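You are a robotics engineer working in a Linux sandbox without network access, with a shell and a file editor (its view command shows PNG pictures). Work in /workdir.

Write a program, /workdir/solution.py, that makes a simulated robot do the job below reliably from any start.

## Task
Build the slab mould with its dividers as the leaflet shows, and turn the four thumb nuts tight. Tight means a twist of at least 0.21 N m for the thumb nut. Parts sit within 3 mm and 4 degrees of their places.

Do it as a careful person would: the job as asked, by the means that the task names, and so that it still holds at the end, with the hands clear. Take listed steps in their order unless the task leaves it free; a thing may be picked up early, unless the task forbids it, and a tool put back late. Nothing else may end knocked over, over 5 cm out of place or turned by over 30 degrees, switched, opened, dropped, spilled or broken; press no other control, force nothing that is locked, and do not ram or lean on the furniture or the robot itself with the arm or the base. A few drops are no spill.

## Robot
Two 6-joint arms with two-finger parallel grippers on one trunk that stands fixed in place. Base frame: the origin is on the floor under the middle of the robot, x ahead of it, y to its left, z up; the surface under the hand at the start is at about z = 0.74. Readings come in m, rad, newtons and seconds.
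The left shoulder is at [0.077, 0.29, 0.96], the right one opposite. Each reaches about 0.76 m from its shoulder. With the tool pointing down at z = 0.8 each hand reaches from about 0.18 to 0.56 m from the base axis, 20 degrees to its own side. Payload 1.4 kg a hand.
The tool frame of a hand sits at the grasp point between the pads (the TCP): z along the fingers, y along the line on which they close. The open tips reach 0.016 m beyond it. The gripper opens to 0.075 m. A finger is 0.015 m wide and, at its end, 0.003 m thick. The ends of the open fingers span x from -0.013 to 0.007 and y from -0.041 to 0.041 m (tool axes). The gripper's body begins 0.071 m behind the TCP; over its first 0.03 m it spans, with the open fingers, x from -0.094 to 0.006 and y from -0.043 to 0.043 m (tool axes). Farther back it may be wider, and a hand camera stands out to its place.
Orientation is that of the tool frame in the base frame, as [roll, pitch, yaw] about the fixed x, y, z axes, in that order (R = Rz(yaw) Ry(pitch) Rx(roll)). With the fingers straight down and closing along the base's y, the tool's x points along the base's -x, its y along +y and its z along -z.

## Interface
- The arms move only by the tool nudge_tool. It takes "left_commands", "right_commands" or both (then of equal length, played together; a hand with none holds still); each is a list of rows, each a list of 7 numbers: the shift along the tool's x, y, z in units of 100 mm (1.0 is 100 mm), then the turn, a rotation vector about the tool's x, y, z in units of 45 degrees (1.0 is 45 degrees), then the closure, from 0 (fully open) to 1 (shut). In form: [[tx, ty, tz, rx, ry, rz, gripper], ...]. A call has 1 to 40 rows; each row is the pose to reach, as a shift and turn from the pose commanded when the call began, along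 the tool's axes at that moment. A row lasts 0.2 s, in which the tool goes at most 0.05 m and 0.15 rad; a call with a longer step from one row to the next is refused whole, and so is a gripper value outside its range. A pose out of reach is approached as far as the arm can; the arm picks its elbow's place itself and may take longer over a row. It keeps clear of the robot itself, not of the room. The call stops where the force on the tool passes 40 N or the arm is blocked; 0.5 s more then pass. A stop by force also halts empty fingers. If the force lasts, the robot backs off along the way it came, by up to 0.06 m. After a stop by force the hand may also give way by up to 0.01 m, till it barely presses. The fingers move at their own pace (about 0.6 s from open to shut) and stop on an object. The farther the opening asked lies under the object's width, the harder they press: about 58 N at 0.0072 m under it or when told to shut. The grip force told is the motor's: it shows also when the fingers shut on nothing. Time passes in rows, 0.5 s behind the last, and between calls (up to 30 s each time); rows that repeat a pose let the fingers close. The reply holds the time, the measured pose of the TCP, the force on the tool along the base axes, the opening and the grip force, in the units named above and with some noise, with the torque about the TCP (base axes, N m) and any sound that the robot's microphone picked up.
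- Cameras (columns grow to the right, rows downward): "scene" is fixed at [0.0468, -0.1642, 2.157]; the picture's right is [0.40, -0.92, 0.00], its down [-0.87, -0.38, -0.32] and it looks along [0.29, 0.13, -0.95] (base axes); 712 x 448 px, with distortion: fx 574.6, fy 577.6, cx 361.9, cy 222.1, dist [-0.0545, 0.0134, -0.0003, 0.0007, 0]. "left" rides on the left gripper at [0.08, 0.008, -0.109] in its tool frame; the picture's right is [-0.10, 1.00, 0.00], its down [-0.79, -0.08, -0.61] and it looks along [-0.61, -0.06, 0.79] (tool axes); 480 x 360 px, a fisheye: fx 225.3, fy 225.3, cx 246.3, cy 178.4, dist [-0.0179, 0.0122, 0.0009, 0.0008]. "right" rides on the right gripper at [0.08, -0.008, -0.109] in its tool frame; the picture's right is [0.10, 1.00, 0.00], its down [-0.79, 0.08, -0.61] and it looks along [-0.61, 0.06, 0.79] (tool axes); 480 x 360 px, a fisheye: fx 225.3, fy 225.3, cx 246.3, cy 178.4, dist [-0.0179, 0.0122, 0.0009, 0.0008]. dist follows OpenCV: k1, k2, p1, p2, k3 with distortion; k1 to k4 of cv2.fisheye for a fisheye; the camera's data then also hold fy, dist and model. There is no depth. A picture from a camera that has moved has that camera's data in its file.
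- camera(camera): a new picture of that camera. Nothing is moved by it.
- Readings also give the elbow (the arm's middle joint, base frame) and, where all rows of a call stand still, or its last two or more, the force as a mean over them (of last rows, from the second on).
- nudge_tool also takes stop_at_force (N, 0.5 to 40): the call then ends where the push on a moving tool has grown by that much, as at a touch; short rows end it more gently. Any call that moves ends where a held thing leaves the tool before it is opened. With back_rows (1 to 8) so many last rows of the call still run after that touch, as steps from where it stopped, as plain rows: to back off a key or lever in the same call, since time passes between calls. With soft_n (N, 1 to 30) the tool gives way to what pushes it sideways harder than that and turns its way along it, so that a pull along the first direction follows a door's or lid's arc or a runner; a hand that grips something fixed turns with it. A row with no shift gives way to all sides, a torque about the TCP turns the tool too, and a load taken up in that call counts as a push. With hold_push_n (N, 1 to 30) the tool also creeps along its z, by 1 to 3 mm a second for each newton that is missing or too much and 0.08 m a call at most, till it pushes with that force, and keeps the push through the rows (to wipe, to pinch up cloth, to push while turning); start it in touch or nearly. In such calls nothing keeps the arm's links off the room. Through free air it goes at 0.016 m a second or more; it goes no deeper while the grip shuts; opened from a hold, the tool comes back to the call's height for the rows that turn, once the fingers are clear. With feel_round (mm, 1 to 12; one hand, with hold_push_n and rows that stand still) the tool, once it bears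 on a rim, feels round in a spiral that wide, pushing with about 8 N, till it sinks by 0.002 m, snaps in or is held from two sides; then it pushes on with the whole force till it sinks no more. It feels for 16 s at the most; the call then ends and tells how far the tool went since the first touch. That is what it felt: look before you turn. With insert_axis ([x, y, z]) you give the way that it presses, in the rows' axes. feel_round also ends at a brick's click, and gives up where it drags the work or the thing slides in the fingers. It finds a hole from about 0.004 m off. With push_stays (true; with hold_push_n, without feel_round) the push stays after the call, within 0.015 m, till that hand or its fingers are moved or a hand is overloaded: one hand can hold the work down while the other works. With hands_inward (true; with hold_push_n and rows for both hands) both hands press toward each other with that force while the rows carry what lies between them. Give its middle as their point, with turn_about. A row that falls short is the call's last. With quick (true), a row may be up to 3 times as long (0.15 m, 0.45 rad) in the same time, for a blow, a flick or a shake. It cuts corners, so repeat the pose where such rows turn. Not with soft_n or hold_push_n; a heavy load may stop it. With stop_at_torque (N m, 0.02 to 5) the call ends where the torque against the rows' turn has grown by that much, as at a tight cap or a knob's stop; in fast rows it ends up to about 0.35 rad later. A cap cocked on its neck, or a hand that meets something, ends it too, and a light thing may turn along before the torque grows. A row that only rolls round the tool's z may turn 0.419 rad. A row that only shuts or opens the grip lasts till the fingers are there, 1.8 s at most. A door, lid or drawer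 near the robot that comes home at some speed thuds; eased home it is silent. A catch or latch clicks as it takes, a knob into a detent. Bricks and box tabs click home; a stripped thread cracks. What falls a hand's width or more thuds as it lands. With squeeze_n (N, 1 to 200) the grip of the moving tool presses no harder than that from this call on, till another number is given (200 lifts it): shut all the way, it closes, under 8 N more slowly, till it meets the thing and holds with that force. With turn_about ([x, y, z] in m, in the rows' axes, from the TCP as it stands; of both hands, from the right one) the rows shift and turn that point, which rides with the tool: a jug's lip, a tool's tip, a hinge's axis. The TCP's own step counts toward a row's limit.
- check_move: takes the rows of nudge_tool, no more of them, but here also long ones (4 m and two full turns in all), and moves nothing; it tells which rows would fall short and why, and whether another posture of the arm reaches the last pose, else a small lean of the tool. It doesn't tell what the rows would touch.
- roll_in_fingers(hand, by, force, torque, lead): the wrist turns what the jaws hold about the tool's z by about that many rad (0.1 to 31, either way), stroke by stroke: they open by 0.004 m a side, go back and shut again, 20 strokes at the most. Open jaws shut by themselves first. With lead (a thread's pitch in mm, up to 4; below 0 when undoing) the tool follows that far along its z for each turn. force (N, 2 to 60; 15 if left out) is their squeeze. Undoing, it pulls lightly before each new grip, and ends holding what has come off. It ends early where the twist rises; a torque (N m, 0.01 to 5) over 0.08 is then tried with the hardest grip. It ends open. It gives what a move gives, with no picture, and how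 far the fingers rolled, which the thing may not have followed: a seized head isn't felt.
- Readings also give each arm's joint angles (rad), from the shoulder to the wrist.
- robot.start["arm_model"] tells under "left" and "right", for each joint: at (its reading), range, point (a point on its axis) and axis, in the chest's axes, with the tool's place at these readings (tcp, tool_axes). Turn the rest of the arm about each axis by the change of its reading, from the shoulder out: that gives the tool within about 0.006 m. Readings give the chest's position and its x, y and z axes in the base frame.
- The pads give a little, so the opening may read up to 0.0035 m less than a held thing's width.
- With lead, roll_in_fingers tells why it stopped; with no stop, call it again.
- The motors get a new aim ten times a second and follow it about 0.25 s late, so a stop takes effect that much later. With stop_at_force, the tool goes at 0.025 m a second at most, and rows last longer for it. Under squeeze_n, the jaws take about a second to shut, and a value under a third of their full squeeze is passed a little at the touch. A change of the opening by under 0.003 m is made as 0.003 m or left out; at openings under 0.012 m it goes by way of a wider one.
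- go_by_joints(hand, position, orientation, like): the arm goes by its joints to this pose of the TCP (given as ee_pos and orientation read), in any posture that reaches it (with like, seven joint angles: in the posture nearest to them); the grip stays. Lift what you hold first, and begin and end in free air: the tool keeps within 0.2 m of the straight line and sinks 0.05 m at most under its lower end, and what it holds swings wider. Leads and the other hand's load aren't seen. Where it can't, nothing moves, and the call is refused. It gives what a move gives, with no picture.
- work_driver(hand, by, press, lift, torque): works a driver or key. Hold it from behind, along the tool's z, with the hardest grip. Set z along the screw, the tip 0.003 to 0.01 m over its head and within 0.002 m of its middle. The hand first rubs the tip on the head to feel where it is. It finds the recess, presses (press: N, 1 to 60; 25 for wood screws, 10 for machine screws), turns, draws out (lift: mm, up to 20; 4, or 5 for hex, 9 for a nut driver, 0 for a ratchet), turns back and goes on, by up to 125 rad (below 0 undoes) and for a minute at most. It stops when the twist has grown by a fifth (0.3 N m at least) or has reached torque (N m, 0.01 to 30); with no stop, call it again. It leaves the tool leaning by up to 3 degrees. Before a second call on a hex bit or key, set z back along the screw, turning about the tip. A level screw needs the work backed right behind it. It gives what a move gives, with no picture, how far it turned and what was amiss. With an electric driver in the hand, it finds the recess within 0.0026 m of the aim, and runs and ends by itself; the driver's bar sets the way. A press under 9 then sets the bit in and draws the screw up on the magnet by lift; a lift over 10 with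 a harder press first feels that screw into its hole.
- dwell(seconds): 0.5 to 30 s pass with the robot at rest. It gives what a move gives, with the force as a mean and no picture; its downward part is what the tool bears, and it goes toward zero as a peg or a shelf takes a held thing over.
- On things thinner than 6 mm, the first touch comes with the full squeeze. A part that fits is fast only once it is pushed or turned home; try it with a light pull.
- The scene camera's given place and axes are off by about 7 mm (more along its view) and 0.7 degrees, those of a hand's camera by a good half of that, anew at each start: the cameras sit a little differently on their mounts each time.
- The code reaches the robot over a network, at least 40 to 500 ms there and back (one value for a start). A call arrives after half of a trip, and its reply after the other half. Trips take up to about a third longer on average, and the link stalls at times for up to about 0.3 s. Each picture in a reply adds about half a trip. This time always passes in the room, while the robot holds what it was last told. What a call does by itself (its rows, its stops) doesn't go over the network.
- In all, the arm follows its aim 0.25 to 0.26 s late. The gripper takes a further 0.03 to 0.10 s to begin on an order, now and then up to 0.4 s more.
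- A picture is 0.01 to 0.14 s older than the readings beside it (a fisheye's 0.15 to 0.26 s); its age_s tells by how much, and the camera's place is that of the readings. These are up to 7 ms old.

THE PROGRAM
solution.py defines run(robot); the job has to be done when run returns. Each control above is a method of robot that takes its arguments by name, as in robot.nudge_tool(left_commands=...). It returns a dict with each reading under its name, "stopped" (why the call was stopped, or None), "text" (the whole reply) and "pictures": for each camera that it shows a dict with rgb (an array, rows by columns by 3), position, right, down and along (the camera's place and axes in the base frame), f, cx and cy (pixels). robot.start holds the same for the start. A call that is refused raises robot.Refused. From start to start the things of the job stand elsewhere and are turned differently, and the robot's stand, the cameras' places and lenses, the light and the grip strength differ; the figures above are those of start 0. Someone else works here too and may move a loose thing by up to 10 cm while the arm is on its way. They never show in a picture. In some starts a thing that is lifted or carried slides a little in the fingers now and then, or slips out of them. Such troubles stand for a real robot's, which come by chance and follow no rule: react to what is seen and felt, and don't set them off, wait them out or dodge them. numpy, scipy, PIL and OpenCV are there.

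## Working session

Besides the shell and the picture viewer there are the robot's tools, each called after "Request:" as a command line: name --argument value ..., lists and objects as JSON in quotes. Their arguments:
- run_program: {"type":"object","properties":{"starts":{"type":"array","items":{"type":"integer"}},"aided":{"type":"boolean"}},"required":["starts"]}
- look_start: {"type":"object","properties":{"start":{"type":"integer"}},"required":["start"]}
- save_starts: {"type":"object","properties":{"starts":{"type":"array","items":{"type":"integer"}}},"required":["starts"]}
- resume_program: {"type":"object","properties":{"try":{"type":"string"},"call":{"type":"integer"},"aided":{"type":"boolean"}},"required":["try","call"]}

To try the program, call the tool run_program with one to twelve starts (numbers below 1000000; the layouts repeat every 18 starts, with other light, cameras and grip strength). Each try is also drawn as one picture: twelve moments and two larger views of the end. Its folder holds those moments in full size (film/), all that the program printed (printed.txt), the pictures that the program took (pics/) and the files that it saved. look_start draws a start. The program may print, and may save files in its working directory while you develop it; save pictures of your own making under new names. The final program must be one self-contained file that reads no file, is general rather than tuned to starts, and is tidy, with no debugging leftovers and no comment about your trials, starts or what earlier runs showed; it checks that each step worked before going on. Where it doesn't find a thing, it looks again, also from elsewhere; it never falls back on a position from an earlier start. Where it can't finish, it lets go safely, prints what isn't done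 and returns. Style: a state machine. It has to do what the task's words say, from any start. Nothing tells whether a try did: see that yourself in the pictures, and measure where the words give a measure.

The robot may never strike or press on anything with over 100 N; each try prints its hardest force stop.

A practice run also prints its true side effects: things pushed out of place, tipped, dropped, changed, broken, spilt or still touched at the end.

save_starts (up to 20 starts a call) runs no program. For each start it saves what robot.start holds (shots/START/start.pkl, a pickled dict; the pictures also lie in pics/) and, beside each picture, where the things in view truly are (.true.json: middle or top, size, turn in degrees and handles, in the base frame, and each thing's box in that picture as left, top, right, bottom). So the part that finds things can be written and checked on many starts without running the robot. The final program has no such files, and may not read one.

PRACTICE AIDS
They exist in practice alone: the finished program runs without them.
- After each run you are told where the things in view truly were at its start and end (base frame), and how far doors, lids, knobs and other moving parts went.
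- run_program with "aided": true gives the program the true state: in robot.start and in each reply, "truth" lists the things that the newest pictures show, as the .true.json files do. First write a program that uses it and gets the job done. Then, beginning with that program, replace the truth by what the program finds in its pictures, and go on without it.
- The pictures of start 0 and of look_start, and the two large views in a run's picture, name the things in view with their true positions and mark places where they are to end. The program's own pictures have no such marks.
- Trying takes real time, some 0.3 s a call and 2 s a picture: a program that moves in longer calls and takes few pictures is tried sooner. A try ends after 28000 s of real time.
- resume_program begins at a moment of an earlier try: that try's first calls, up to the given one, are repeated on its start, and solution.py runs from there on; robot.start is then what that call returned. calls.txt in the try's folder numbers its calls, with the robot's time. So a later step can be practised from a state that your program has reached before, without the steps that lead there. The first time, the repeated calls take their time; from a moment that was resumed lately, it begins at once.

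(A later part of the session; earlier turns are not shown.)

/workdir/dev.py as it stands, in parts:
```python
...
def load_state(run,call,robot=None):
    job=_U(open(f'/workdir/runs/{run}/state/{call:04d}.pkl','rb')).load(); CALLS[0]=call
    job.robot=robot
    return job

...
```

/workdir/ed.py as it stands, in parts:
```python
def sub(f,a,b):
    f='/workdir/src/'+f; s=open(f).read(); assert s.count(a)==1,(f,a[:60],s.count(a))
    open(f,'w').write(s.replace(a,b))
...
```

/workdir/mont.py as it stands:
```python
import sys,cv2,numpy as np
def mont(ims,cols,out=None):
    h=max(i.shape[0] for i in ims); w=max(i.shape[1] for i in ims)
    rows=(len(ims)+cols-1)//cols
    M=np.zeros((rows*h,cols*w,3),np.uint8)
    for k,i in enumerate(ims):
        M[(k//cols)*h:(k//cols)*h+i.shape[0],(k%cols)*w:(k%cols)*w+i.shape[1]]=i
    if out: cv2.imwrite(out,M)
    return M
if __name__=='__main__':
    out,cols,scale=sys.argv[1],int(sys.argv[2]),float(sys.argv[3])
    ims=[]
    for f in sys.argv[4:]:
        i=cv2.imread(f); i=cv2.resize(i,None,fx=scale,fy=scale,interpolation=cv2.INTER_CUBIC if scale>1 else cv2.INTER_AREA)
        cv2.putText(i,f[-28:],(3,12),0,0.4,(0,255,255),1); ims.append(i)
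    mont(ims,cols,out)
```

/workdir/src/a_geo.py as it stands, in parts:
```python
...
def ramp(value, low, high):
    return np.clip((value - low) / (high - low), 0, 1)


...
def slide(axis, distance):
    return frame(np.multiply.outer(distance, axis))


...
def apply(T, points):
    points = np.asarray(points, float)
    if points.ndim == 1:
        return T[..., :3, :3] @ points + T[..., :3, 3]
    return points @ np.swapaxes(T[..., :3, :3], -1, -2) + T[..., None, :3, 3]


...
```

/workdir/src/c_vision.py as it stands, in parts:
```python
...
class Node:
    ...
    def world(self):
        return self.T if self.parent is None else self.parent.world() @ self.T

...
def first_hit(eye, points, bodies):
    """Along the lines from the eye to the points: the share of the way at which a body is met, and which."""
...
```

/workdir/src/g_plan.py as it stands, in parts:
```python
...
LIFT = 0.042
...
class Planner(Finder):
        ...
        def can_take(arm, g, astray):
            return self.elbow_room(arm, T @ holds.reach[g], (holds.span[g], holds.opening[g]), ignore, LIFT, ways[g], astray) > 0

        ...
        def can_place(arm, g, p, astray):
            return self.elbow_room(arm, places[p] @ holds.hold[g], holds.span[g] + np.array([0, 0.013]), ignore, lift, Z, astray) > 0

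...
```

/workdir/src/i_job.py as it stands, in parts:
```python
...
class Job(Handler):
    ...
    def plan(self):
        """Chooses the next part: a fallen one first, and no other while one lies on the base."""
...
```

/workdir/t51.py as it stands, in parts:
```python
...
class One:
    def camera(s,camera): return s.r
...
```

View /workdir/v/a.png

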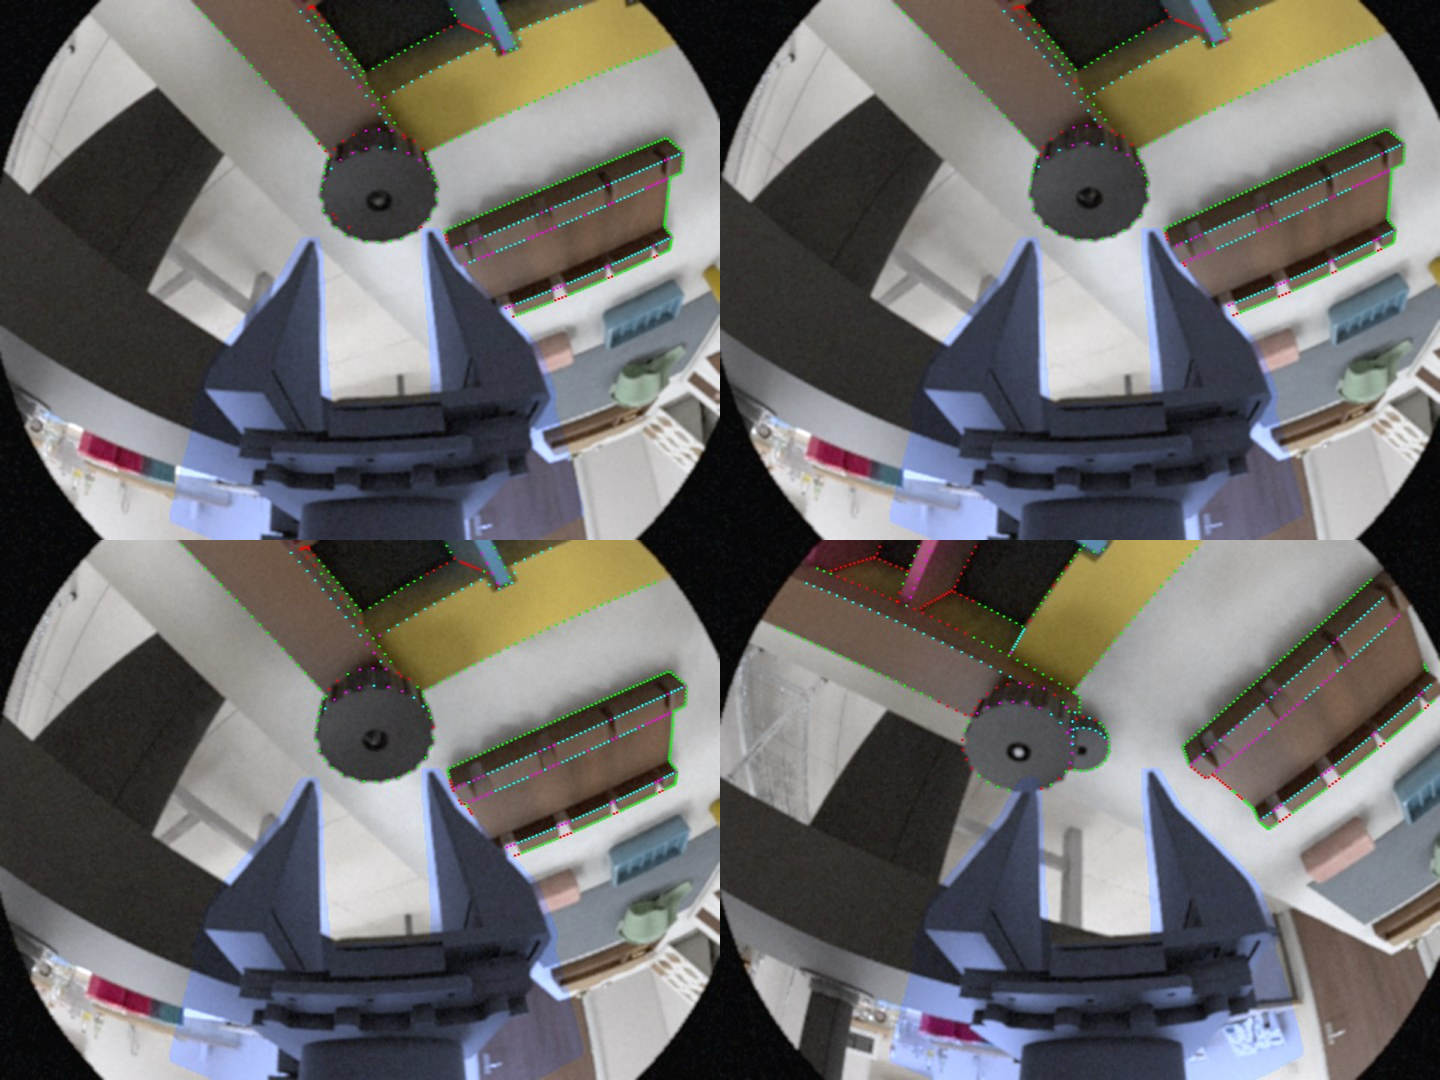

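```bash
cd /workdir; cat src/g_plan.py
```

```text
# ---------------------------------------------------------------- choosing grasps, places and viewpoints

LIFT = 0.042
HAND_OVER_LIFT = 0.07
LEEWAY = 0.05
# How high over its seat a part meets the rest of the mould, and how high it is brought in.
ENTRY = {END_WALL: 0.073, SIDE_WALL: 0.045, LONG_DIVIDER: 0.045, SHORT_DIVIDER: 0.045, BAR: 0.028, NUT: 0.016}
HOVER = {shape: 0.085 if shape is SIDE_WALL else height + 0.02 for shape, height in ENTRY.items()}
STEADY = (END_WALL, SIDE_WALL, BAR, NUT)
NUT_OPENING = 0.056
RACK_SHIFT, RACK_TURN = 0.042, 24.5 * DEG

# In the thing's frame: the tool as the open hand reaches for it and once the pads have squared it up, and the
# way from which the hand comes. The span is the thing's width between the pads.
Hold = collections.namedtuple("Hold", "awkward reach hold way span opening")
Grasp = collections.namedtuple("Grasp", Hold._fields + ("cost", "arm", "thing", "place"))


def cost_of(grasp):
    return grasp.cost if grasp else 40


def thickness(shape):
    return 0.028 if shape is NUT else shape.size[1]


def turns(shape):
    """The turns about the upright that leave a part the same."""
    return spin(Z, np.arange(0, 360, {NUT: 20, END_WALL: 360}.get(shape, 180)) * DEG)


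def pinch(yaw, along, tips, tilt):
    """Tool poses that straddle a long thing, with the fingertips at a height."""
    height = tips + 0.016 * np.cos(tilt) + 0.0055 * np.abs(np.sin(tilt))
    return planar(0, 0, height, yaw) @ slide(X, along - 0.006 * np.sin(tilt)) @ spin(Y, -tilt) @ DOWN


def awkwardness(along, tilt):
    return (along / 0.04) ** 2 + ((tilt - 5 * DEG) / (30 * DEG)) ** 2


@functools.cache
def upright_holds(shape):
    """Ways to take a thing from its top."""
    is_round = shape in (NUT, STUD)
    yaw, along, tilt, lean = grid(np.arange(0, 360, 20 if is_round else 180) * DEG,
                                  [0.0] if is_round else np.linspace(-1, 1, 21) * (shape.high[0] - 0.014),
                                  np.arange(-25, 51, 5) * DEG, np.arange(-40, 41, 8) * DEG if shape is END_WALL else [0.0])
    tips = {NUT: 4, BAR: 2.5, STUD: 66}.get(shape, 22) * MM
    hold, span = pinch(yaw, along, tips, tilt), np.full(len(yaw), thickness(shape))
    reach = slide(Z, tips + 0.011) @ spin(X, lean) @ slide(Z, -tips - 0.011) @ hold
    return Hold(awkwardness(along, tilt) + np.abs(lean) / (6 * DEG), reach, hold, np.tile(Z, (len(yaw), 1)), span,
                span + 0.022 + 0.025 * np.abs(np.sin(lean)))


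def end_holds(shape):
    """Ways to take a thing from its top that leave room for the other hand."""
    holds = upright_holds(shape)
    reach = apply(holds.hold, [-0.02, 0, -0.08])[:, 0]
    return holds._replace(awkward=holds.awkward / 4 + 3 - 30 * np.minimum(np.abs(reach), 0.1))


@functools.cache
def any_holds(shape):
    """Ways to take a part from any side."""
    if shape is NUT:
        yaw, tilt = grid(np.arange(0, 360, 15) * DEG, np.arange(0, 360, 15) * DEG)
        hold, span = planar(*NUT_HEAD, yaw) @ spin(Y, tilt) @ slide(Z, 0.0135) @ DOWN, np.full(len(yaw), thickness(NUT))
        return Hold(np.sin(tilt) ** 2, hold, hold, -hold[:, :3, 2], span, span + 0.022)
    alongs = np.array([0, -10, 10, -36, 36, -44, 44, -80, 80]) * MM
    quarter, yaw, along, tilt, depth = grid(np.arange(4), [0, np.pi], alongs[np.abs(alongs) < shape.high[0] - 0.014],
                                            np.arange(-20, 51, 10) * DEG, np.array([3.3, 7, 11, 20]) * MM)
    side, span = frame(shape.middle) @ spin(X, quarter * np.pi / 2), shape.size[1 + quarter % 2]
    hold = side @ pinch(yaw, along, shape.size[2 - quarter % 2] / 2 - depth, tilt)
    return Hold(awkwardness(along, tilt) + 4 - 200 * depth, hold, hold, side[:, :3, 2], span, span + 0.022)


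@contextlib.contextmanager
def supposing(node, T):
    before, node.T = node.T, T
    try:
        yield
    finally:
        node.T = before


class Planner(Finder):
    """Chooses how to hold things, where to put them and from where to look at them."""

    def __init__(self, robot):
        super().__init__(robot)
        self.restlessness, self.left_lying = 0.0, []

    def loose(self, shape):
        """The parts of a kind that are not on the base, the nearest first."""
        parts = [thing for thing in self.things if thing.shape is shape and thing.parent is not self.base]
        return sorted(parts, key=lambda thing: thing.world()[0, 3])

    def stands(self, thing):
        return thing.T[2, 3] < TABLE + 0.003 and tilt_of(thing.T) < 5 * DEG

    def ease(self, arm, poses, lift=LIFT, way=Z):
        """The leeway at tool poses and on the way to them."""
        return np.minimum(leeway(arm.posture(poses)), leeway(arm.posture(slide(way, lift) @ poses)))

    def elbow_room(self, arm, pose, openings, ignore, lift=LIFT, way=Z, astray=0.0):
        """The least room that the hand has as it comes to the pose and shuts, if it goes so far astray."""
        poses = slide(way, np.linspace(0, lift, 3)) @ pose
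        if astray:
            poses = np.concatenate([slide(axis, astray) @ poses[:2] for axis in (X, -X, Y, -Y)])
        return self.room(arm, arm.posture(poses), openings, ignore, laden=False, shy=False).min()

    def clearance(self, thing, poses, ignore=()):
        """How far the thing, with what it carries, would stand from all else at each of the poses."""
        family = self.family(thing)
        points = np.vstack([apply(inv(thing.world()) @ node.world(), node.shape.filling(0.015)) for node in family])
        others = [body for body in self.things + self.obstacles[1:] if body not in family and body not in ignore]
        return gaps(apply(poses, points), others).min(-1)

    # ------------------------------------------------------------ grasps

    def choose_grasp(self, thing, places, lift=LIFT, arms=None, extra=0.0, holds=upright_holds):
        """The handiest grasp that takes the thing to one of the places, or None; each place may cost extra."""
        holds, T = holds(thing.shape), thing.world()
        ways, options = holds.way @ T[:3, :3].T, []
        for arm in arms or self.arms:
            start = self.ease(arm, T @ holds.reach, LIFT, ways)
            some = np.flatnonzero((start > LEEWAY) & (ways[:, 2] > 0.4))
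            some = some[np.argsort(holds.awkward[some])[:max(40000 // len(places), 200)]]
            if len(some):
                ease = np.minimum(start[some], self.ease(arm, places[:, None] @ holds.hold[some], lift))
                cost = holds.awkward[some] + 4 * (1 - ways[some, 2]) + 0.25 / np.clip(ease, LEEWAY, 0.8) + np.reshape(extra, (-1, 1))
                cost += self.random.uniform(0, self.restlessness, len(some))
                cost[ease < LEEWAY] = np.inf
                options += [(cost[p, g], arm, some[g], p) for g in range(len(some))
                            for p in np.argsort(cost[:, g])[:8] if cost[p, g] < np.inf]
        ignore = [thing, self.base] if thing.shape is STUD else [thing]

        @functools.cache
        def can_take(arm, g, astray):
            return self.elbow_room(arm, T @ holds.reach[g], (holds.span[g], holds.opening[g]), ignore, LIFT, ways[g], astray) > 0

        @functools.cache
        def can_place(arm, g, p, astray):
            return self.elbow_room(arm, places[p] @ holds.hold[g], holds.span[g] + np.array([0, 0.013]), ignore, lift, Z, astray) > 0

        best = None
        for cost, arm, g, p in sorted(options, key=lambda option: option[0]):
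            if best and cost > best.cost or can_take.cache_info().misses + can_place.cache_info().misses > (120 if best else 700):
                break
            if can_take(arm, g, 0) and can_place(arm, g, p, 0):
                cost += 2.5 * (not can_take(arm, g, 0.004)) + 1.5 * (not can_place(arm, g, p, 0.002))
                if not best or cost < best.cost:
                    best = Grasp(*(values[g] for values in holds), cost, arm, thing, places[p])
        return best

    def seat_poses(self, shape):
        return np.concatenate([self.base.world() @ seat @ turns(shape) for seat in self.empty_seats(shape)])

    def grasp_for_seat(self, thing):
        return self.choose_grasp(thing, self.seat_poses(thing.shape), HOVER[thing.shape])

    def pair_off(self, parts):
        """Shares the empty seats out among parts of one kind; returns a grasp for each, or None where there is none."""
        shape = parts[0].shape
        grasps = [[self.choose_grasp(part, seat @ turns(shape), HOVER[shape], extra=3 * norm((seat - part.world())[:3, 3]))
                   for seat in self.base.world() @ self.empty_seats(shape)] for part in parts]
        pairs = linear_sum_assignment([[cost_of(grasp) ** 2 for grasp in row] for row in grasps])
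        return [grasps[part][seat] for part, seat in zip(*pairs)]

    def choose_place(self, arm, places, lift=LIFT, favourite=None):
        """The handiest of the places for the part that the arm holds, or None."""
        tools = places @ inv(arm.held.T)
        ease, openings = self.ease(arm, tools, lift), (arm.span, arm.span + 0.008)
        liking = ease + (0 if favourite is None else norm((places - favourite)[:, :3, 3]) < 0.01)
        return next((places[i] for i in np.argsort(-liking)[:40]
                     if ease[i] > 0 and self.elbow_room(arm, tools[i], openings, [], lift) > -0.002), None)

    def spots(self, thing, margin):
        """Poses at which the thing could stand free on the table or, if it is an end wall, on the base's plate."""
        low, high = self.patch
        x, y, yaw = self.random.uniform((*low, -np.pi), (*high, np.pi), (8000, 3)).T
        poses = planar(x, y, TABLE, yaw)
        feet = apply(poses, thing.shape.filling(1))
        on_table = np.all((feet[..., :2] > low) & (feet[..., :2] < high), (1, 2))
        on_plate = np.all(np.abs(apply(inv(self.base.world()), feet)[..., :2]) < BASE.high[:2], (1, 2)) & (thing.shape is END_WALL)
        poses[:, 2, 3] += on_plate * PLATE * MM
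        poses, on_plate = poses[on_table], on_plate[on_table]
        return poses[self.clearance(thing, raised(poses, on_plate * 1.1 * margin)) > margin]

    def grasp_for_regrasp(self, thing):
        """A grasp that sets the thing down where it can be taken afresh for a seat."""
        holds, spots = upright_holds(thing.shape), self.spots(thing, 0.02)
        hold = holds.hold[holds.awkward < 0.5]
        seats = self.seat_poses(thing.shape)
        ease = np.max([np.minimum(self.ease(arm, spots[:, None] @ hold),
                                  self.ease(arm, seats[:, None] @ hold, HOVER[thing.shape]).max(0)).max(1) for arm in self.arms], 0)
        spots = spots[ease > 0.12][:100]
        while len(spots):
            grasp = self.choose_grasp(thing, spots, extra=2 * norm(spots[:, :3, 3] - thing.world()[:3, 3]))
            if grasp is None:
                break
            with supposing(thing, grasp.place):
                onward = self.grasp_for_seat(thing)
            if cost_of(onward) < 4:
                return grasp
            spots = spots[norm(twist(inv(grasp.place) @ spots) * [20, 20, 20, 1, 1, 1]) > 0.7]
        return None

    def grasp_for_hand_over(self, thing):
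        """A grasp that just lifts the thing, however it lies."""
        lifted = raised(thing.world(), 0.06)[None]
        options = [self.choose_grasp(thing, lifted, 0.01, holds=holds) for holds in (end_holds, any_holds)]
        return min(options, key=cost_of)

    def choose_hand_over(self, giver, seats):
        """A grasp by which the other hand takes the held part by its top, with the part's place in the air, or None."""
        part, taker, holds = giver.held, self.other(giver), upright_holds(giver.held.shape)
        some = np.flatnonzero((holds.awkward < 6) & (holds.opening == holds.opening.min()))
        hand = np.vstack([finger_points(side, holds.span[0], holds.opening.min()) for side in (-1, 1)]
                         + [points for _, points in LIMB_POINTS[:len(HAND)]])
        gap = gaps(apply(part.world() @ holds.hold[some], hand), giver.standing(giver.q)[:-1]).min(1)
        some, gap = some[gap > 0.004], gap[gap > 0.004]
        x, y, z, yaw, pitch, roll = self.random.uniform((0.28, -0.15, 0.9, -np.pi, -0.5, -2), (0.45, 0.15, 1.0, np.pi, 0.5, 2), (20000, 6)).T
        places = planar(x, y, z, yaw) @ spin(Y, pitch) @ spin(X, roll)
        giving = self.ease(giver, places @ inv(part.T), 0.05, -(places @ inv(part.T))[:, :3, 2])
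        places, giving = places[giving > 0.15][:400], giving[giving > 0.15][:400]
        if not len(some) or not len(places):
            return None
        ease = np.minimum(self.ease(taker, places[:, None] @ holds.hold[some], HAND_OVER_LIFT, places[:, None, :3, 2]), giving[:, None])
        onward = self.ease(taker, seats[:, None] @ holds.hold[some], HOVER[part.shape]).max(0)
        cost = holds.awkward[some] + 0.04 / np.minimum(gap, 0.025) + 0.6 / np.clip(ease, 0.01, 0.5) + 0.3 / np.clip(onward, 0.03, 0.3)
        for p, g in zip(*np.unravel_index(np.argsort(cost, None)[:150], cost.shape)):
            q = giver.posture(places[p] @ inv(part.T))
            way = taker.posture(places[p] @ slide(Z, np.array([0, HAND_OVER_LIFT])) @ holds.hold[some[g]])
            rooms = [self.room(arm, postures, [WIDEST], [part], shy=False).min() for arm, postures in ((giver, q), (taker, way))]
            apart = min(gaps(taker.cloud(way), giver.standing(q)[len(HAND):len(LIMBS)]).min(),
                        gaps(giver.cloud([q]), taker.standing(way[0])[len(HAND):len(LIMBS)]).min())
            if ease[p, g] > 0.1 and min(rooms) > 0.02 and apart > 0.02:
                return Grasp(*(values[some[g]] for values in holds), cost[p, g], taker, part, places[p])
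        return None

    # ------------------------------------------------------------ bringing things within reach

    def base_goal(self):
        """Where the base has to stand for both arms to reach all of the mould, or None if it stands well."""
        def strain(poses):
            studs = apply(poses, np.pad(STUDS, ((0, 0), (0, 1))) * MM)
            far = np.array([norm((studs - arm.root[:3, 3])[..., :2]) for arm in self.arms])
            return np.maximum(far.min(0).max(-1), 0.47) + 0.25 * np.maximum(far.max((0, -1)), 0.62)

        T = self.base.world()
        x, y, turn = grid(np.arange(-0.16, 0.001, 0.005), np.arange(-0.08, 0.081, 0.01), np.linspace(0, 1, 3))
        goals = planar(T[0, 3] + x, T[1, 3] + y, TABLE, yaw_of(T) - turn * wrap(yaw_of(T) - np.pi / 2, np.pi))
        goals = goals[apply(goals, BASE.filling(1))[..., 0].min(1) > self.patch[0][0] - 0.018]
        cost = strain(goals) + 0.1 * norm(goals[:, :3, 3] - T[:3, 3])
        for i in np.argsort(cost):
            if cost[i] > strain(T) - 0.012:
                break
            if self.way_is_free(self.base, goals[i]):
                return goals[i]
        return None

    def movable_nuts(self):
        return [nut for nut in self.loose(NUT) if nut not in self.left_lying and self.restlessness < 3]

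    def way_is_free(self, thing, goal):
        """Whether the thing can slide to the goal without meeting anything that cannot be put aside."""
        room = self.clearance(thing, between(thing.world(), goal, np.linspace(0, 1, 7)), self.movable_nuts())
        return room.min() > min(room[0] - 0.002, 0.012) and room[-1] > 0.014

    def rack_goal(self, rack):
        """A place near by from which all of the rack's load can be taken to the mould, or None if it stands well."""
        def ease(poses):
            least = []
            for part in parts:
                holds = upright_holds(part.shape)
                tools = (poses @ part.T)[:, None] @ holds.reach[holds.awkward < 3][::3]
                least.append(np.max([self.ease(arm, tools).max(1) for arm in self.arms], 0))
            return np.minimum(np.min(least, 0), 0.3)

        def bother(pose):
            with supposing(rack, pose):
                kinds = [list(kind) for _, kind in itertools.groupby(parts, lambda part: part.shape)]
                return max(cost_of(grasp) for kind in kinds for grasp in self.pair_off(kind)) - 15 * ease(pose[None])[0]

        T, parts, first = rack.world(), self.members(rack), self.first_places[rack]
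        best = (bother(T) - 2, None)
        x, y, turn = grid(np.arange(-0.04, 0.001, 0.008), np.arange(-0.03, 0.031, 0.01), np.arange(-24, 25, 4) * DEG)
        goals = planar(T[0, 3] + x, T[1, 3] + y, TABLE, yaw_of(T) + turn)
        near = (norm((goals - first)[:, :2, 3]) < RACK_SHIFT) & (np.abs(wrap(yaw_of(goals) - yaw_of(first))) < RACK_TURN)
        goals = goals[near][np.argsort((np.hypot(x, y) + 0.1 * np.abs(turn))[near] - ease(goals[near]))]
        for goal in itertools.islice((goal for goal in goals if self.way_is_free(rack, goal)), 0, 24, 3):
            if best[0] < 0:
                break
            best = min(best, (bother(goal), goal), key=lambda option: option[0])
        return best[1]

    def choose_handles(self, thing, goal):
        """Grasps by which to slide the thing to the goal: the base by its two near studs, a rack by one of its parts."""
        def grasp(handle, arms=None):
            return self.choose_grasp(handle, (goal @ inv(thing.T) @ handle.world())[None], arms=arms)

        if thing is self.base:
            studs = sorted((Node(frame((x * MM, y * MM, 0)), thing, STUD) for x, y in STUDS), key=lambda stud: stud.world()[0, 3])
            grasps = [grasp(stud, [arm]) for stud, arm in zip(sorted(studs[:2], key=lambda stud: -stud.world()[1, 3]), self.arms)]
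            return grasps if all(grasps) else []
        parts = sorted(self.members(thing), key=lambda part: part.world()[0, 3])
        return list(itertools.islice(filter(None, map(grasp, parts)), 1))

    def nuts_in_way(self, thing, goal):
        way = [Node(T @ inv(thing.world()) @ node.world(), shape=node.shape)
               for T in between(thing.world(), goal, np.linspace(0, 1, 6)) for node in self.family(thing)]
        return [nut for nut in self.movable_nuts()
                if gaps(nut.T[:3, 3], way) < min(gaps(nut.T[:3, 3], self.family(thing)) - 0.002, 0.026)], way

    def grasp_for_parking(self, part, way, distance=0.02):
        """A grasp that puts the part aside, so far from the way: on a roomy spot near by, or else on a tighter one."""
        for margin, least in ((0.022, 0.2), (0.014, 0.1), (0.008, -0.2)):
            spots = self.spots(part, margin)
            spots = spots[(gaps(spots[:, :3, 3], way, 0.2) > distance + margin) & (spots[:, 2, 3] < TABLE + MM)]
            spots = spots[np.max([self.ease(arm, raised(spots, 0.02) @ DOWN) for arm in self.arms], 0) > least][:150]
            grasp = len(spots) and self.choose_grasp(part, spots, extra=2 * norm((spots - part.world())[:, :3, 3]))
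            if grasp:
                return grasp
        return None

    def swings(self, part):
        """Ways to swing one end of a long part nearer, as (footing, end, motions); the handiest outcome first."""
        footing = planar(*apply(part.T, part.shape.middle)[:2], TABLE, wrap(yaw_of(part.T) + np.pi / 2, np.pi) - np.pi / 2)
        options = []
        for end in (-1, 1):
            pivot, cost = footing @ slide(X, -0.89 * end * part.shape.high[0]), 30
            for angle in np.arange(44, 7, -6) * DEG:
                swing = pivot @ spin(Z, np.linspace(0, -end * angle, 5)) @ inv(pivot)
                if self.clearance(part, swing[2:] @ part.T).min() > 0.003:
                    with supposing(part, swing[-1] @ part.T):
                        grasp = self.grasp_for_seat(part) if part.shape is BAR and self.stands(part) else self.grasp_for_hand_over(part)
                    cost = grasp.cost + 5 * angle if grasp else max(cost, 15) + 1
                    options.append((cost, footing, end, swing))
        return [option[1:] for option in sorted(options, key=lambda option: option[0])]

    def pulls(self, nut):
        """Ways to pull a nut straight nearer, in the form of swings."""
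        x, y, _ = min((nut.T[:3, 3] - arm.root[:3, 3] for arm in self.arms), key=norm)
        for distance, aside in itertools.product((0.07, 0.05, 0.03), np.array([0, 15, -15, 30, -30]) * DEG):
            footing = planar(*apply(nut.T, NUT.middle)[:2], TABLE, np.arctan2(y, x) + aside - np.pi / 2)
            pull = slide(footing[:3, 1], np.linspace(0, -distance, 5))
            if self.clearance(nut, pull[1:] @ nut.T).min() > 0.003:
                yield footing, 0, pull

    def choose_hook(self, part):
        """(arm, tool poses, the part's new pose) to draw a far part nearer with a fingertip behind it, or None."""
        corners = apply(part.world(), part.shape.points)
        if part.parent or apply(part.world(), part.shape.filling(1))[:, 2].min() > TABLE + 0.003:
            return None
        along, aside, pitch, righting, roll = grid(np.linspace(0.4, 0.8, 5), np.arange(-40, 41, 10) * DEG,
                                                   np.arange(15, 56, 5) * DEG, [0, 15 * DEG], np.arange(-105, 106, 15) * DEG)
        awkward = ((aside / 0.5) ** 2 + (pitch / 0.7) ** 2 + ((aside - roll) % np.pi - np.pi / 2) ** 2
                   * (9 if part.shape is NUT else 1) + ((along - 0.65) / 0.24) ** 2)
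        hands = spin(Y, np.outer(np.linspace(0, 1, 5), righting) - pitch) @ DOWN @ spin(Z, roll) @ slide(Z, -0.016)
        for (footing, end, swing), arm in itertools.product((self.pulls if part.shape is NUT else self.swings)(part), self.arms):
            length, width, height = apply(inv(footing), corners).max(0)
            tips = footing @ planar(end * along * length, width + 0.006, max(height - 0.0065, 0.0025), np.pi / 2 + aside)
            tools = swing[:, None] @ tips @ hands
            ease = self.ease(arm, tools[::2], 0.03).min(0)
            some = np.flatnonzero(ease > LEEWAY)
            for i in some[np.argsort(awkward[some] + 0.1 / np.minimum(ease[some], 0.4))[:100]]:
                if self.room(arm, arm.posture(tools[:, i]), [0], [part], shy=False).min() > -0.0005:
                    return arm, inv(part.T) @ tools[:, i], swing[-1] @ part.T
        return None

    def choose_strokes(self, nut):
        """An arm, if it can be a well bent one, and tool poses in the base's frame for a stroke that tightens the nut."""
        yaws, best = np.arange(144) * -5 * DEG, (0, None, None)
        for arm, tilt in itertools.product(self.arms, np.arange(0, 41, 8) * DEG):
            poses = frame(nut.T[:3, 3] * [1, 1, 0]) @ pinch(yaws, 0.0, (NUT_SEAT + 5) * MM, tilt)
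            tools = self.base.world() @ poses
            q, good = arm.posture(tools), self.ease(arm, tools, 0.02) > 0.06
            good[good] = self.room(arm, q[good], (thickness(NUT), NUT_OPENING), [nut], laden=False, shy=False) > 0
            for bend in (0.8, 0.6, 0.35):
                for usable, run in itertools.groupby(range(len(yaws)), (good & (q[:, 2] > bend)).__getitem__):
                    run = list(run)
                    swing = np.abs(np.diff(q[run, :5], axis=0)).sum(0).max()
                    worth = usable * len(run) * bend ** 2 * np.exp(-2 * tilt) / (1 + swing / 2)
                    if worth > best[0] and len(run) > 6:
                        best = (worth, arm, poses[run])
        if best[1] is None:
            raise Trouble("no hand can turn the thumb nut")
        return best[1:]

    # ------------------------------------------------------------ viewpoints

    def viewpoint(self, arm, points, busy=(), facing=None, nearest=0.15):
        """A posture from which the camera sees the points, clear of the other arm at its busy postures."""
        other = self.other(arm)
        round_about, steep, far, right, up, roll = self.random.uniform(
            (-np.pi, 0.2, nearest, -0.5, 0.1, -np.pi), (np.pi, 1.15, nearest + 0.3, 0.5, 0.55, np.pi), (8000, 6)).T
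        cameras = (frame(points.mean(0)) @ spin(Z, round_about) @ spin(Y, steep) @ slide(Z, far) @ DOWN
                   @ spin(Z, roll) @ spin(Y, right) @ spin(X, -up))
        q = np.vstack([arm.aimed(), arm.posture(cameras @ inv(arm.camera.T))])
        q = q[(leeway(q) > 0.1) | (np.arange(len(q)) == 0)]
        cameras = arm.frames(q)[:, 6] @ arm.camera.T
        pixels = arm.lens.project(apply(inv(cameras), points))
        across, down = np.moveaxis(pixels - arm.lens.centre, -1, 0)
        sight = points - cameras[:, None, :3, 3]
        worth = arm.lens.inside(pixels, 22) * (np.abs(across) > 45 + 1.2 * down) / np.maximum(norm(sight), nearest)
        if facing is not None:
            worth = worth * (0.4 + np.minimum(np.abs(unit(sight) @ facing), 0.6))
        worth = worth * (0.8 + 0.2 * np.exp(-3 * norm(q - arm.aimed())))[:, None] * np.exp(-0.08 * norm(q - arm.aimed()))[:, None]
        limbs = [limb for posture in (busy if len(busy) else [other.q]) for limb in other.standing(posture)]
        bodies = [thing for thing in self.things if thing is not other.held] + limbs
        best = (0, None)
        for i in np.argsort(-worth.sum(1))[:500]:
            if worth[i].sum() <= best[0]:
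                break
            if gaps(arm.cloud([q[i]]), limbs, 0.1).min() > 0.045 + 0.03 * min(self.restlessness, 1.5):
                score = worth[i] @ (first_hit(cameras[i, :3, 3], points, bodies)[0] > 0.96)
                if score > best[0] and self.room(arm, q[i], [arm.opening], shy=False) > 0.02:
                    best = (score, q[i])
        if best[1] is None:
            raise Trouble("there is no place to look from")
        note("viewpoint", arm.hand, round(best[0] / len(points), 2), best[1].round(2))  #dbg
        return best[1]
```

```bash
cd /workdir; python3 - <<'E'
from ed import *
sub('g_plan.py','''        best = None
        for cost, arm, g, p in sorted(options''','''        @functools.cache
        def hidden(arm, g):
            eye = (slide(ways[g], LIFT) @ T @ holds.reach[g] @ arm.camera.T)[:3, 3]
            return np.mean(first_hit(eye, apply(T, thing.shape.core), [body for body in self.things if body not in ignore])[0] < 1)

        best = None
        for cost, arm, g, p in sorted(options''')
sub('g_plan.py','''                cost += 2.5 * (not can_take(arm, g, 0.004)) + 1.5 * (not can_place(arm, g, p, 0.002))
''','''                cost += 2.5 * (not can_take(arm, g, 0.004)) + 1.5 * (not can_place(arm, g, p, 0.002))
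                cost += 4 * ramp(hidden(arm, g), 0.2, 0.7)
''')
E
cat t35.py; cat dev.py | head -120; grep -n "def ramp" -A3 src/a_geo.py; grep -n "core" src/b_shapes.py
```

```text
# offline: what would the planner do from a checkpoint
from dev import *
from lay import *
job=load_state(sys.argv[1],int(sys.argv[2])); job.missing=[]; job.goal=None; job.restlessness=0
ims=[]
def snap(): ims.append(paint(paint(canvas(),job.obstacles[3:]),sorted(job.things,key=lambda t:t.world()[2,3])))
def drag(thing,grasps,goal): print('drag',thing.shape.name); thing.T=goal
job.drag=drag; state='choose'
for k in range(int(sys.argv[3])):
    t0=time.time()
    if state in('choose','arrange','plan'): state=getattr(job,state)()
    elif state=='fetch':
        a,sw,o=job.goal; print('hook',job.part.shape.name,a.hand,o[:2,3].round(3),round(yaw_of(o)/DEG),'pitch',round(180-tilt_of(job.part.T@sw[0])/DEG)); job.part.T=o; job.goal=None; state='choose'; snap()
    elif state=='pick':
        g=job.grasp; lift=abs(g.place[2,3]-g.thing.world()[2,3]-0.06)<1e-4
        print('pick',g.thing.shape.name,g.thing.world()[:3,3].round(3),g.arm.hand,round(g.cost,1),'spot' if job.spot is not None else 'LIFT' if lift else 'seat',g.place[:3,3].round(3))
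        if lift: break
        g.thing.parent,g.thing.T=(None,g.place) if job.spot is not None else (job.base,inv(job.base.world())@g.place); state='choose'; job.spot=None; snap()
    if time.time()-t0>3: print('slow',state,round(time.time()-t0))
if ims: cv2.imwrite('v/a.png',mont(ims,3))
import glob,pickle,json,sys,os,time
import numpy as np, cv2
np.set_printoptions(linewidth=200,suppress=True)
LOG=[sys.stdout]; SHOW=[False]; CALLS=[0]
def note(*a): print(f'[{CALLS[0]}]',*a,file=LOG[0],flush=True)
def show(views,fit):
    if not SHOW[0]: return
    for n,T in zip(fit.free,fit.after): n.T=T
    os.makedirs('fits',exist_ok=True); k=len(glob.glob(f'fits/{CALLS[0]:04d}*'))
    cv2.imwrite(f'fits/{CALLS[0]:04d}_{k}.jpg',mont([draw(v,fit,scale=1.5) for v in views],len(views)),[1,88])
    for n,T in zip(fit.free,fit.before): n.T=T
for _f in sorted(glob.glob('/workdir/src/*.py')):
    exec(compile(open(_f).read(),_f,'exec'),globals())
from mont import mont
def draw(view,fit=None,bodies=None,scale=2,gamma=0.7):
    im=(np.clip(view.picture.rgb/1.3,0,1)**gamma*255)[...,::-1].astype('u1').copy()
    im[view.hidden>0.5]=(im[view.hidden>0.5]*np.array([1.25,0.95,0.85])).clip(0,255).astype('u1')
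    im=cv2.resize(im,None,fx=scale,fy=scale,interpolation=cv2.INTER_CUBIC)
    def dot(p,c): cv2.circle(im,tuple(np.round(((p+0.5)*scale-0.5)*8).astype(int).tolist()),5,c,-1,cv2.LINE_AA,3)
    if fit is not None:
        for m in fit.marks:
            if m.view is not view or not len(m.points): continue
            for p,ok,b in zip(view.pixels(apply(m.body.world(),m.points)),m.agree(),m.border):
                dot(p,((0,255,0) if b else (255,255,0)) if ok else ((0,0,255) if b else (255,0,255)))
    elif bodies:
        for b in bodies:
            for p in visible_edges(view,b,bodies)[1]: dot(p,(0,0,255))
    return im
class Tap:
    """counts and records calls"""
    def __init__(s,robot,record=True): s.r=robot; s.start=robot.start; s.Refused=robot.Refused; s.record=record; s.t0=time.time(); s.f=open('replies.pkl','wb'); pickle.dump(('start',{},dict(robot.start)),s.f)
    def __getattr__(s,name):
        def call(**kw):
            r=getattr(s.r,name)(**kw); CALLS[0]+=1; pickle.dump((name,kw,dict(r)),s.f); s.f.flush()
            if name!='camera' and (r.get('stopped') or 'out of reach' in r['text'] or 'sound' in r['text'] or 'heard' in r['text']): note(name,r['text'][:260].replace('\n',' | '),'...',r['text'][-200:].replace('\n',' | '))
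            return r
        return call
def records(run):
    f=open(f'/workdir/runs/{run}/replies.pkl','rb'); out=[]
    while True:
        try: out.append(pickle.load(f))
        except EOFError: return out
class Replay:
    class Refused(Exception): pass
    def __init__(s,run,first=0): s.rec=records(run); s.start=s.rec[0][2]; s.i=first; CALLS[0]=first
    def __getattr__(s,name):
        def call(**kw):
            s.i+=1; CALLS[0]+=1
            if s.i>=len(s.rec) or s.rec[s.i][0]!=name: raise EOFError(f'replay diverged at {s.i}: {name}')
            return s.rec[s.i][2]
        return call

def save_state(job,tag=''):
    r,job.robot=job.robot,None; rep=job.reply; job.reply={k:v for k,v in dict(rep).items() if k!='pictures'}
    os.makedirs('state',exist_ok=True)
    with open(f'state/{CALLS[0]:04d}.pkl','wb') as f: _P(f).dump(job)
    job.robot=r; job.reply=rep; note('==',tag,'t',rep.get('t'))
_SH={k:v for k,v in list(globals().items()) if isinstance(v,Shape)}
class _P(pickle.Pickler):
    def persistent_id(s,o):
        if isinstance(o,Shape):
            for k,v in _SH.items():
                if v is o: return k
class _U(pickle.Unpickler):
    def persistent_load(s,k): return _SH[k]
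def load_state(run,call,robot=None):
    job=_U(open(f'/workdir/runs/{run}/state/{call:04d}.pkl','rb')).load(); CALLS[0]=call
    job.robot=robot
    return job

SAVE=[False]; STOP=[None]
def checkpoint(job):
    if SAVE[0]: save_state(job,job.state)
    if STOP[0] and STOP[0](job): raise KeyboardInterrupt
def go(robot,resume=None,stop=None,prep=None,cls=None):
    """dev entry: resume=(run,call)"""
    LOG[0]=open('log.txt','w'); SHOW[0]=True; SAVE[0]=True; STOP[0]=stop
    if resume: job=load_state(*resume); job.robot=Tap(robot)
    else: job=(cls or Job)(Tap(robot))
    if prep: prep(job)
    try: job.work()
    except KeyboardInterrupt: pass
    return job
def blocker(job,arm,q,openings,ignore=(),laden=False,shy=False):
    """(room, limb, body) of the tightest pair"""
    q=np.atleast_2d(q); frames=arm.frames(q); out=[]
    near=np.vstack([finger_points(s,min(openings),max(openings),4) for s in (-1,1)])
    groups=[('fingers',apply(frames[:,6],near),np.interp(-near[:,2],(0,0.07),(0.0004,0.004)))]+[(sh.name,apply(frames[:,l],c),0.006) for (l,sh,_),(_,c) in zip(LIMBS,LIMB_POINTS)]
    if laden and arm.held: groups.append(('load',apply(frames[:,6],apply(arm.held.T,arm.held.shape.filling(0.012))),0))
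    o=job.other(arm)
    for name,p,m in groups:
        for b in job.things+job.obstacles+(o.standing(o.q) if shy else []):
            if b is not arm.held and b not in ignore: out.append((round(float((gaps(p,[b])-m).min())*1e3,1),name,b.shape.name))
    return min(out)

class Dropper(Job):
    """dev: lets parts fall now and then, to practise the recovery"""
    chance=0.25; plan_drop=None; last=None; drops=0
    def pick_up(s,g):
        s.plan_drop=None
        if not hasattr(s,'dice'): s.dice=np.random.default_rng(int(abs(s.base.T[0,3])*1e7)+s.__dict__.get('salt',0))
        if g.thing is not s.last and s.dice.random()<s.chance: s.plan_drop=(s.dice.choice(['rise','carry','carry']),s.dice.uniform(0.3,1))
        s.last=g.thing
        return super().pick_up(g)
    def send(s,aims,**o):
        arm=s.holder()
        if s.plan_drop and arm in aims and len(aims[arm])>3 and not o and (s.plan_drop[0]=='rise' or s.state!='pick'):
            k=max(2,int(len(aims[arm])*s.plan_drop[1])); s.plan_drop=None
            super().send({arm:aims[arm][:k]}); part=arm.held; arm.held=None
            note('DROPPING',part.shape.name,part.world()[:3,3].round(3)); s.drops+=1
            s.grip([arm],arm.span+0.012); s.send({arm:np.array([arm.aim]*3)}); s.grip([arm],0); arm.held=part
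            return super().send({arm:np.array([arm.aim]*1)})
        return super().send(aims,**o)
34:def ramp(value, low, high):
35-    return np.clip((value - low) / (high - low), 0, 1)
36-
37-
73:    def core(self):
```

```bash
cd /workdir; export OMP_NUM_THREADS=1 OPENBLAS_NUM_THREADS=1; cat > t52.py <<'E'
# compare the planned grasp at 'plan' checkpoints with the hidden share
from dev import *
import re
run=sys.argv[1]
calls=[int(m) for m in re.findall(r'\[(\d+)\] == plan',open(f'runs/{run}/log.txt').read())]
for c in calls:
    job=load_state(run,c)
    if job.state!='pick': continue
    def hid(g):
        T=g.thing.world(); eye=(slide(g.way,LIFT)@T@g.reach@g.arm.camera.T)[:3,3]
        return round(float(np.mean(first_hit(eye,apply(T,g.thing.shape.core),[b for b in job.things if b is not g.thing])[0]<1)),2)
    g=job.grasp; t0=time.time(); job.restlessness=0; st=job.plan(); h=job.grasp
    print(c,g.thing.shape.name,g.arm.hand,round(g.cost,1),hid(g),'->',st,h.thing is g.thing,h.arm.hand,round(h.cost,1),hid(h),round(time.time()-t0,1))
E
python3 t52.py 026_start137 & python3 t52.py 026_start134 > /tmp/o134; wait; echo; cat /tmp/o134
```

```text
48 end wall left 1.2 0.0 -> pick True left 1.2 0.0 0.1
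75 end wall left 4.2 0.0 -> pick True left 4.2 0.0 0.1
104 side wall right 1.3 0.04 -> pick True right 1.3 0.04 0.2
138 side wall right 2.6 0.06 -> pick True right 2.6 0.06 0.0
170 long divider right 1.4 0.06 -> pick True right 1.4 0.06 0.1
202 long divider right 1.8 0.06 -> pick True right 1.8 0.06 0.0
234 short divider left 1.2 0.08 -> pick True left 1.2 0.08 0.8
268 short divider left 1.3 0.08 -> pick True left 1.3 0.08 0.4
301 short divider left 1.3 0.08 -> pick True left 1.3 0.08 0.1
332 short divider left 1.3 0.08 -> pick True left 1.3 0.08 0.0
364 clamp bar left 2.4 0.0 -> pick True left 2.4 0.0 0.1
403 clamp bar left 2.3 0.0 -> pick True left 2.3 0.0 0.0
427 thumb nut left 1.1 0.0 -> pick True left 1.1 0.0 5.3
512 thumb nut right 1.2 0.0 -> pick True right 1.2 0.0 4.0
598 thumb nut left 1.4 1.0 -> pick True left 1.4 0.0 2.1
612 thumb nut left 1.4 1.0 -> pick True left 1.4 0.0 2.1
625 thumb nut left 1.5 1.0 -> pick True left 1.4 0.0 2.0
638 thumb nut left 1.5 0.22 -> pick True left 1.4 0.0 2.0
722 thumb nut left 2.8 0.0 -> pick True left 2.8 0.0 0.6

114 end wall left 1.6 0.0 -> pick True left 1.6 0.0 0.5
141 end wall left 7.7 0.0 -> pick True left 7.7 0.0 1.6
161 end wall right 0.9 0.0 -> pick True right 0.9 0.0 0.1
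188 side wall right 1.5 0.06 -> pick True right 1.5 0.06 0.2
222 side wall right 2.7 0.04 -> pick True right 2.7 0.04 0.1
254 long divider right 2.1 0.04 -> pick True right 2.1 0.04 0.4
287 long divider right 3.8 0.06 -> pick True right 3.8 0.06 0.2
319 short divider left 1.4 0.09 -> pick True left 1.4 0.09 1.2
353 short divider left 1.8 0.09 -> pick True left 1.8 0.09 0.9
386 short divider right 2.3 0.1 -> pick True right 2.3 0.1 0.4
420 short divider left 2.5 0.1 -> pick True left 2.5 0.1 0.1
475 clamp bar right 3.5 0.0 -> pick True right 3.5 0.0 0.1
517 clamp bar right 6.2 0.0 -> pick True right 6.2 0.0 0.1
542 thumb nut right 1.1 0.0 -> pick True right 1.1 0.0 4.1
626 thumb nut right 1.4 0.0 -> pick True right 1.4 0.0 0.9
755 thumb nut right 1.6 0.0 -> pick True right 1.6 0.0 0.4
841 thumb nut right 2.6 0.0 -> pick True right 2.6 0.0 0.3
```

```bash
cd /workdir; grep -E "== (screw|fetch|find|put_down|check|arrange|withdraw)" runs/026_start134/log.txt | tr '\n' ';' | cut -c1-1500; echo; for s in 133 134 135 137; do echo $s; awk '/tighten/{l=$0} /== screw/{if(l)print l; l=""}' runs/026_start$s/log.txt | cut -c1-140; grep -c " stroke " runs/026_start$s/log.txt; done; sed -n 160,200p runs/026_start134/log.txt | cut -c1-160
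```

```text
[13] == arrange t 20.9;[21] == put_down t 54.8;[29] == arrange t 68.3;[37] == put_down t 82.3;[45] == arrange t 96.6;[53] == put_down t 113.4;[61] == find t 127.0;[68] == arrange t 143.1;[76] == put_down t 157.7;[84] == arrange t 169.9;[102] == arrange t 199.4;[114] == arrange t 222.1;[139] == check t 266.2;[151] == put_down t 284.0;[186] == check t 361.8;[220] == check t 432.9;[252] == check t 483.3;[285] == check t 533.1;[317] == check t 585.6;[351] == check t 643.9;[384] == check t 693.1;[418] == check t 752.2;[456] == check t 816.6;[458] == fetch t 816.6;[468] == find t 841.9;[499] == check t 903.1;[501] == fetch t 903.1;[510] == find t 926.9;[540] == check t 987.5;[560] == check t 1025.3;[562] == screw t 1025.3;[646] == check t 1228.3;[648] == screw t 1228.3;[774] == check t 1530.9;[776] == screw t 1530.9;[860] == check t 1745.9;[862] == screw t 1745.9;[968] == withdraw t 2073.8;

133
[561]   tighten 44.0 0.47 [-0.  1. -1.  1. -8. 59.] -155.1 [0.0, 3.3, 1.4]
[646]   tighten 32.0 0.47 [-2.  2. -2. -1. -1. 68.] -152.3 [1.0, 0.5, 2.0]
[733]   tighten 34.0 0.48 [-6. -3.  6. -4. -3. 69.] 146.1 [0.9, 0.9, 0.6]
40
134
[623]   tighten 32.0 0.46 [-4.  2. -7.  9. -2. 60.] -159.4 [-2.7, 0.3, -0.5]
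[752]   tighten 38.0 0.46 [ -1.  -3.   0.  -1. -13.  66.] -175.1 [0.8, -0.6, 0.0]
[838]   tighten 38.0 0.46 [-6. -2. -1.  3. -1. 64.] 130.0 [1.1, 2.5, 0.8]
60
135
[595]   tighten 42.0 0.51 [-2.  0. -1.  3.  1. 65.] -173.2 [2.0, 1.4, 1.2]
[680]   tighten 42.0 0.45 [-3. -4.  7. -7. -1. 54.] -163.5 [-2.0, 0.2, 0.0]
[767]   tighten 44.0 0.48 [-2.  1. -2. 11. -7. 71.] 140.6 [-2.1, 1.1, 0.4]
39
137
[509]   tighten 34.0 0.46 [-6. -0. -0.  4. -3. 58.] 150.8 [0.5, 0.6, -0.6]
[595]   tighten 34.0 0.47 [-4. -1.  0. -0.  2. 63.] -144.3 [1.4, 1.1, 0.6]
[719]   tighten 38.0 0.45 [-1.  0. -0.  0. -9. 54.] 156.2 [1.1, 0.1, 2.3]
40
[45] fit 1.7 long :0.57/21 thumb:0.79/33 thumb:0.76/34
[45] == choose t 96.6
[45] == arrange t 96.6
[45] goal base [ 0.553 -0.101] 95 [ 0.442 -0.073] 95
[45] == pick t 96.6
[45] grasp thumb nut [ 0.417 -0.238  0.74 ] right cost 0.4 along 0 tilt 5 lean 0 to [ 0.422 -0.276  0.74 ] False
[47] fit 1.9 rack:0.56/18 thumb:0.00/34 thumb:0.77/22
[47]   poor [('thumb nut', 0.0)]
[47] fit 1.9 rack:0.56/18 thumb:0.77/22
[49] fit 1.3 rack:0.42/11 thumb:0.00/34 thumb:0.61/23
[49]   poor [('thumb nut', 0.0)]
[49] fit 1.3 rack:0.42/11 thumb:0.61/23
[50]     miss [-0.2  0.5 -1.1] [0.2 0.6 1.1] [ 1.  3. -5.  4.  1. -4.]
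[51] gripped [26.3]
[53] fit 1.4 rack:0.61/18 thumb:0.00/34 thumb:0.75/11
[53]   poor [('thumb nut', 0.0)]
[53] fit 1.4 rack:0.61/18 thumb:0.75/11
[53] == carry t 113.4
[53] == put_down t 113.4
[55] fit 1.3 long :0.33/12 clamp:0.58/7 thumb:0.00/34 thumb:0.75/11 thumb:0.79/33
[55]   poor [('long divider', 1.0), ('thumb nut', 0.0)]
[55] fit 1.3 clamp:0.58/7 thumb:0.75/11 thumb:0.79/33
[55]     miss [ 0.2  0.3 22.1] [ 0.3  0.4 22.1] [ 1. -0.  0.  1. -2.  3.]
[56]     miss [0.4 0.2 1. ] [0.5 0.3 1.1] [ 1.  1.  3. -2. -5. 10.]
[61] fit 1.3 long :0.18/22 thumb:0.00/34
[61]   poor [('long divider', 1.0), ('thumb nut', 0.0)]
[61] fit 1.3 
[61] == choose t 127.0
[61] == find t 127.0
[61] viewpoint left 1.88 [-0.8   0.58  1.07  0.8  -0.14  0.31]
[63] fit 2.4 clamp:0.76/140
[64] viewpoint right 2.65 [0.15 0.31 1.58 1.16 0.04 0.53]
[66] fit 2.9 long :0.23/22
[66]   poor [('long divider', 1.0)]
[66] fit 3.0 
[68]   candidate thumb nut [ 0.421 -0.275] 0 0.9
[68]   candidate thumb nut [ 0.361 -0.235] 0 0.84
[68]   candidate thumb nut [ 0.389 -0.319] 0 0.83
[68]   locate thumb nut [ 0.36  -0.237  0.74 ] [-0. -0.  1.] 1.0 103
[68]   locate thumb nut [ 0.36  -0.237  0.74 ] [0. 0. 1.] 1.0 103
[68]   locate thumb nut [ 0.636 -0.205  0.813] [0. 0. 1.] 0.0 0
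```

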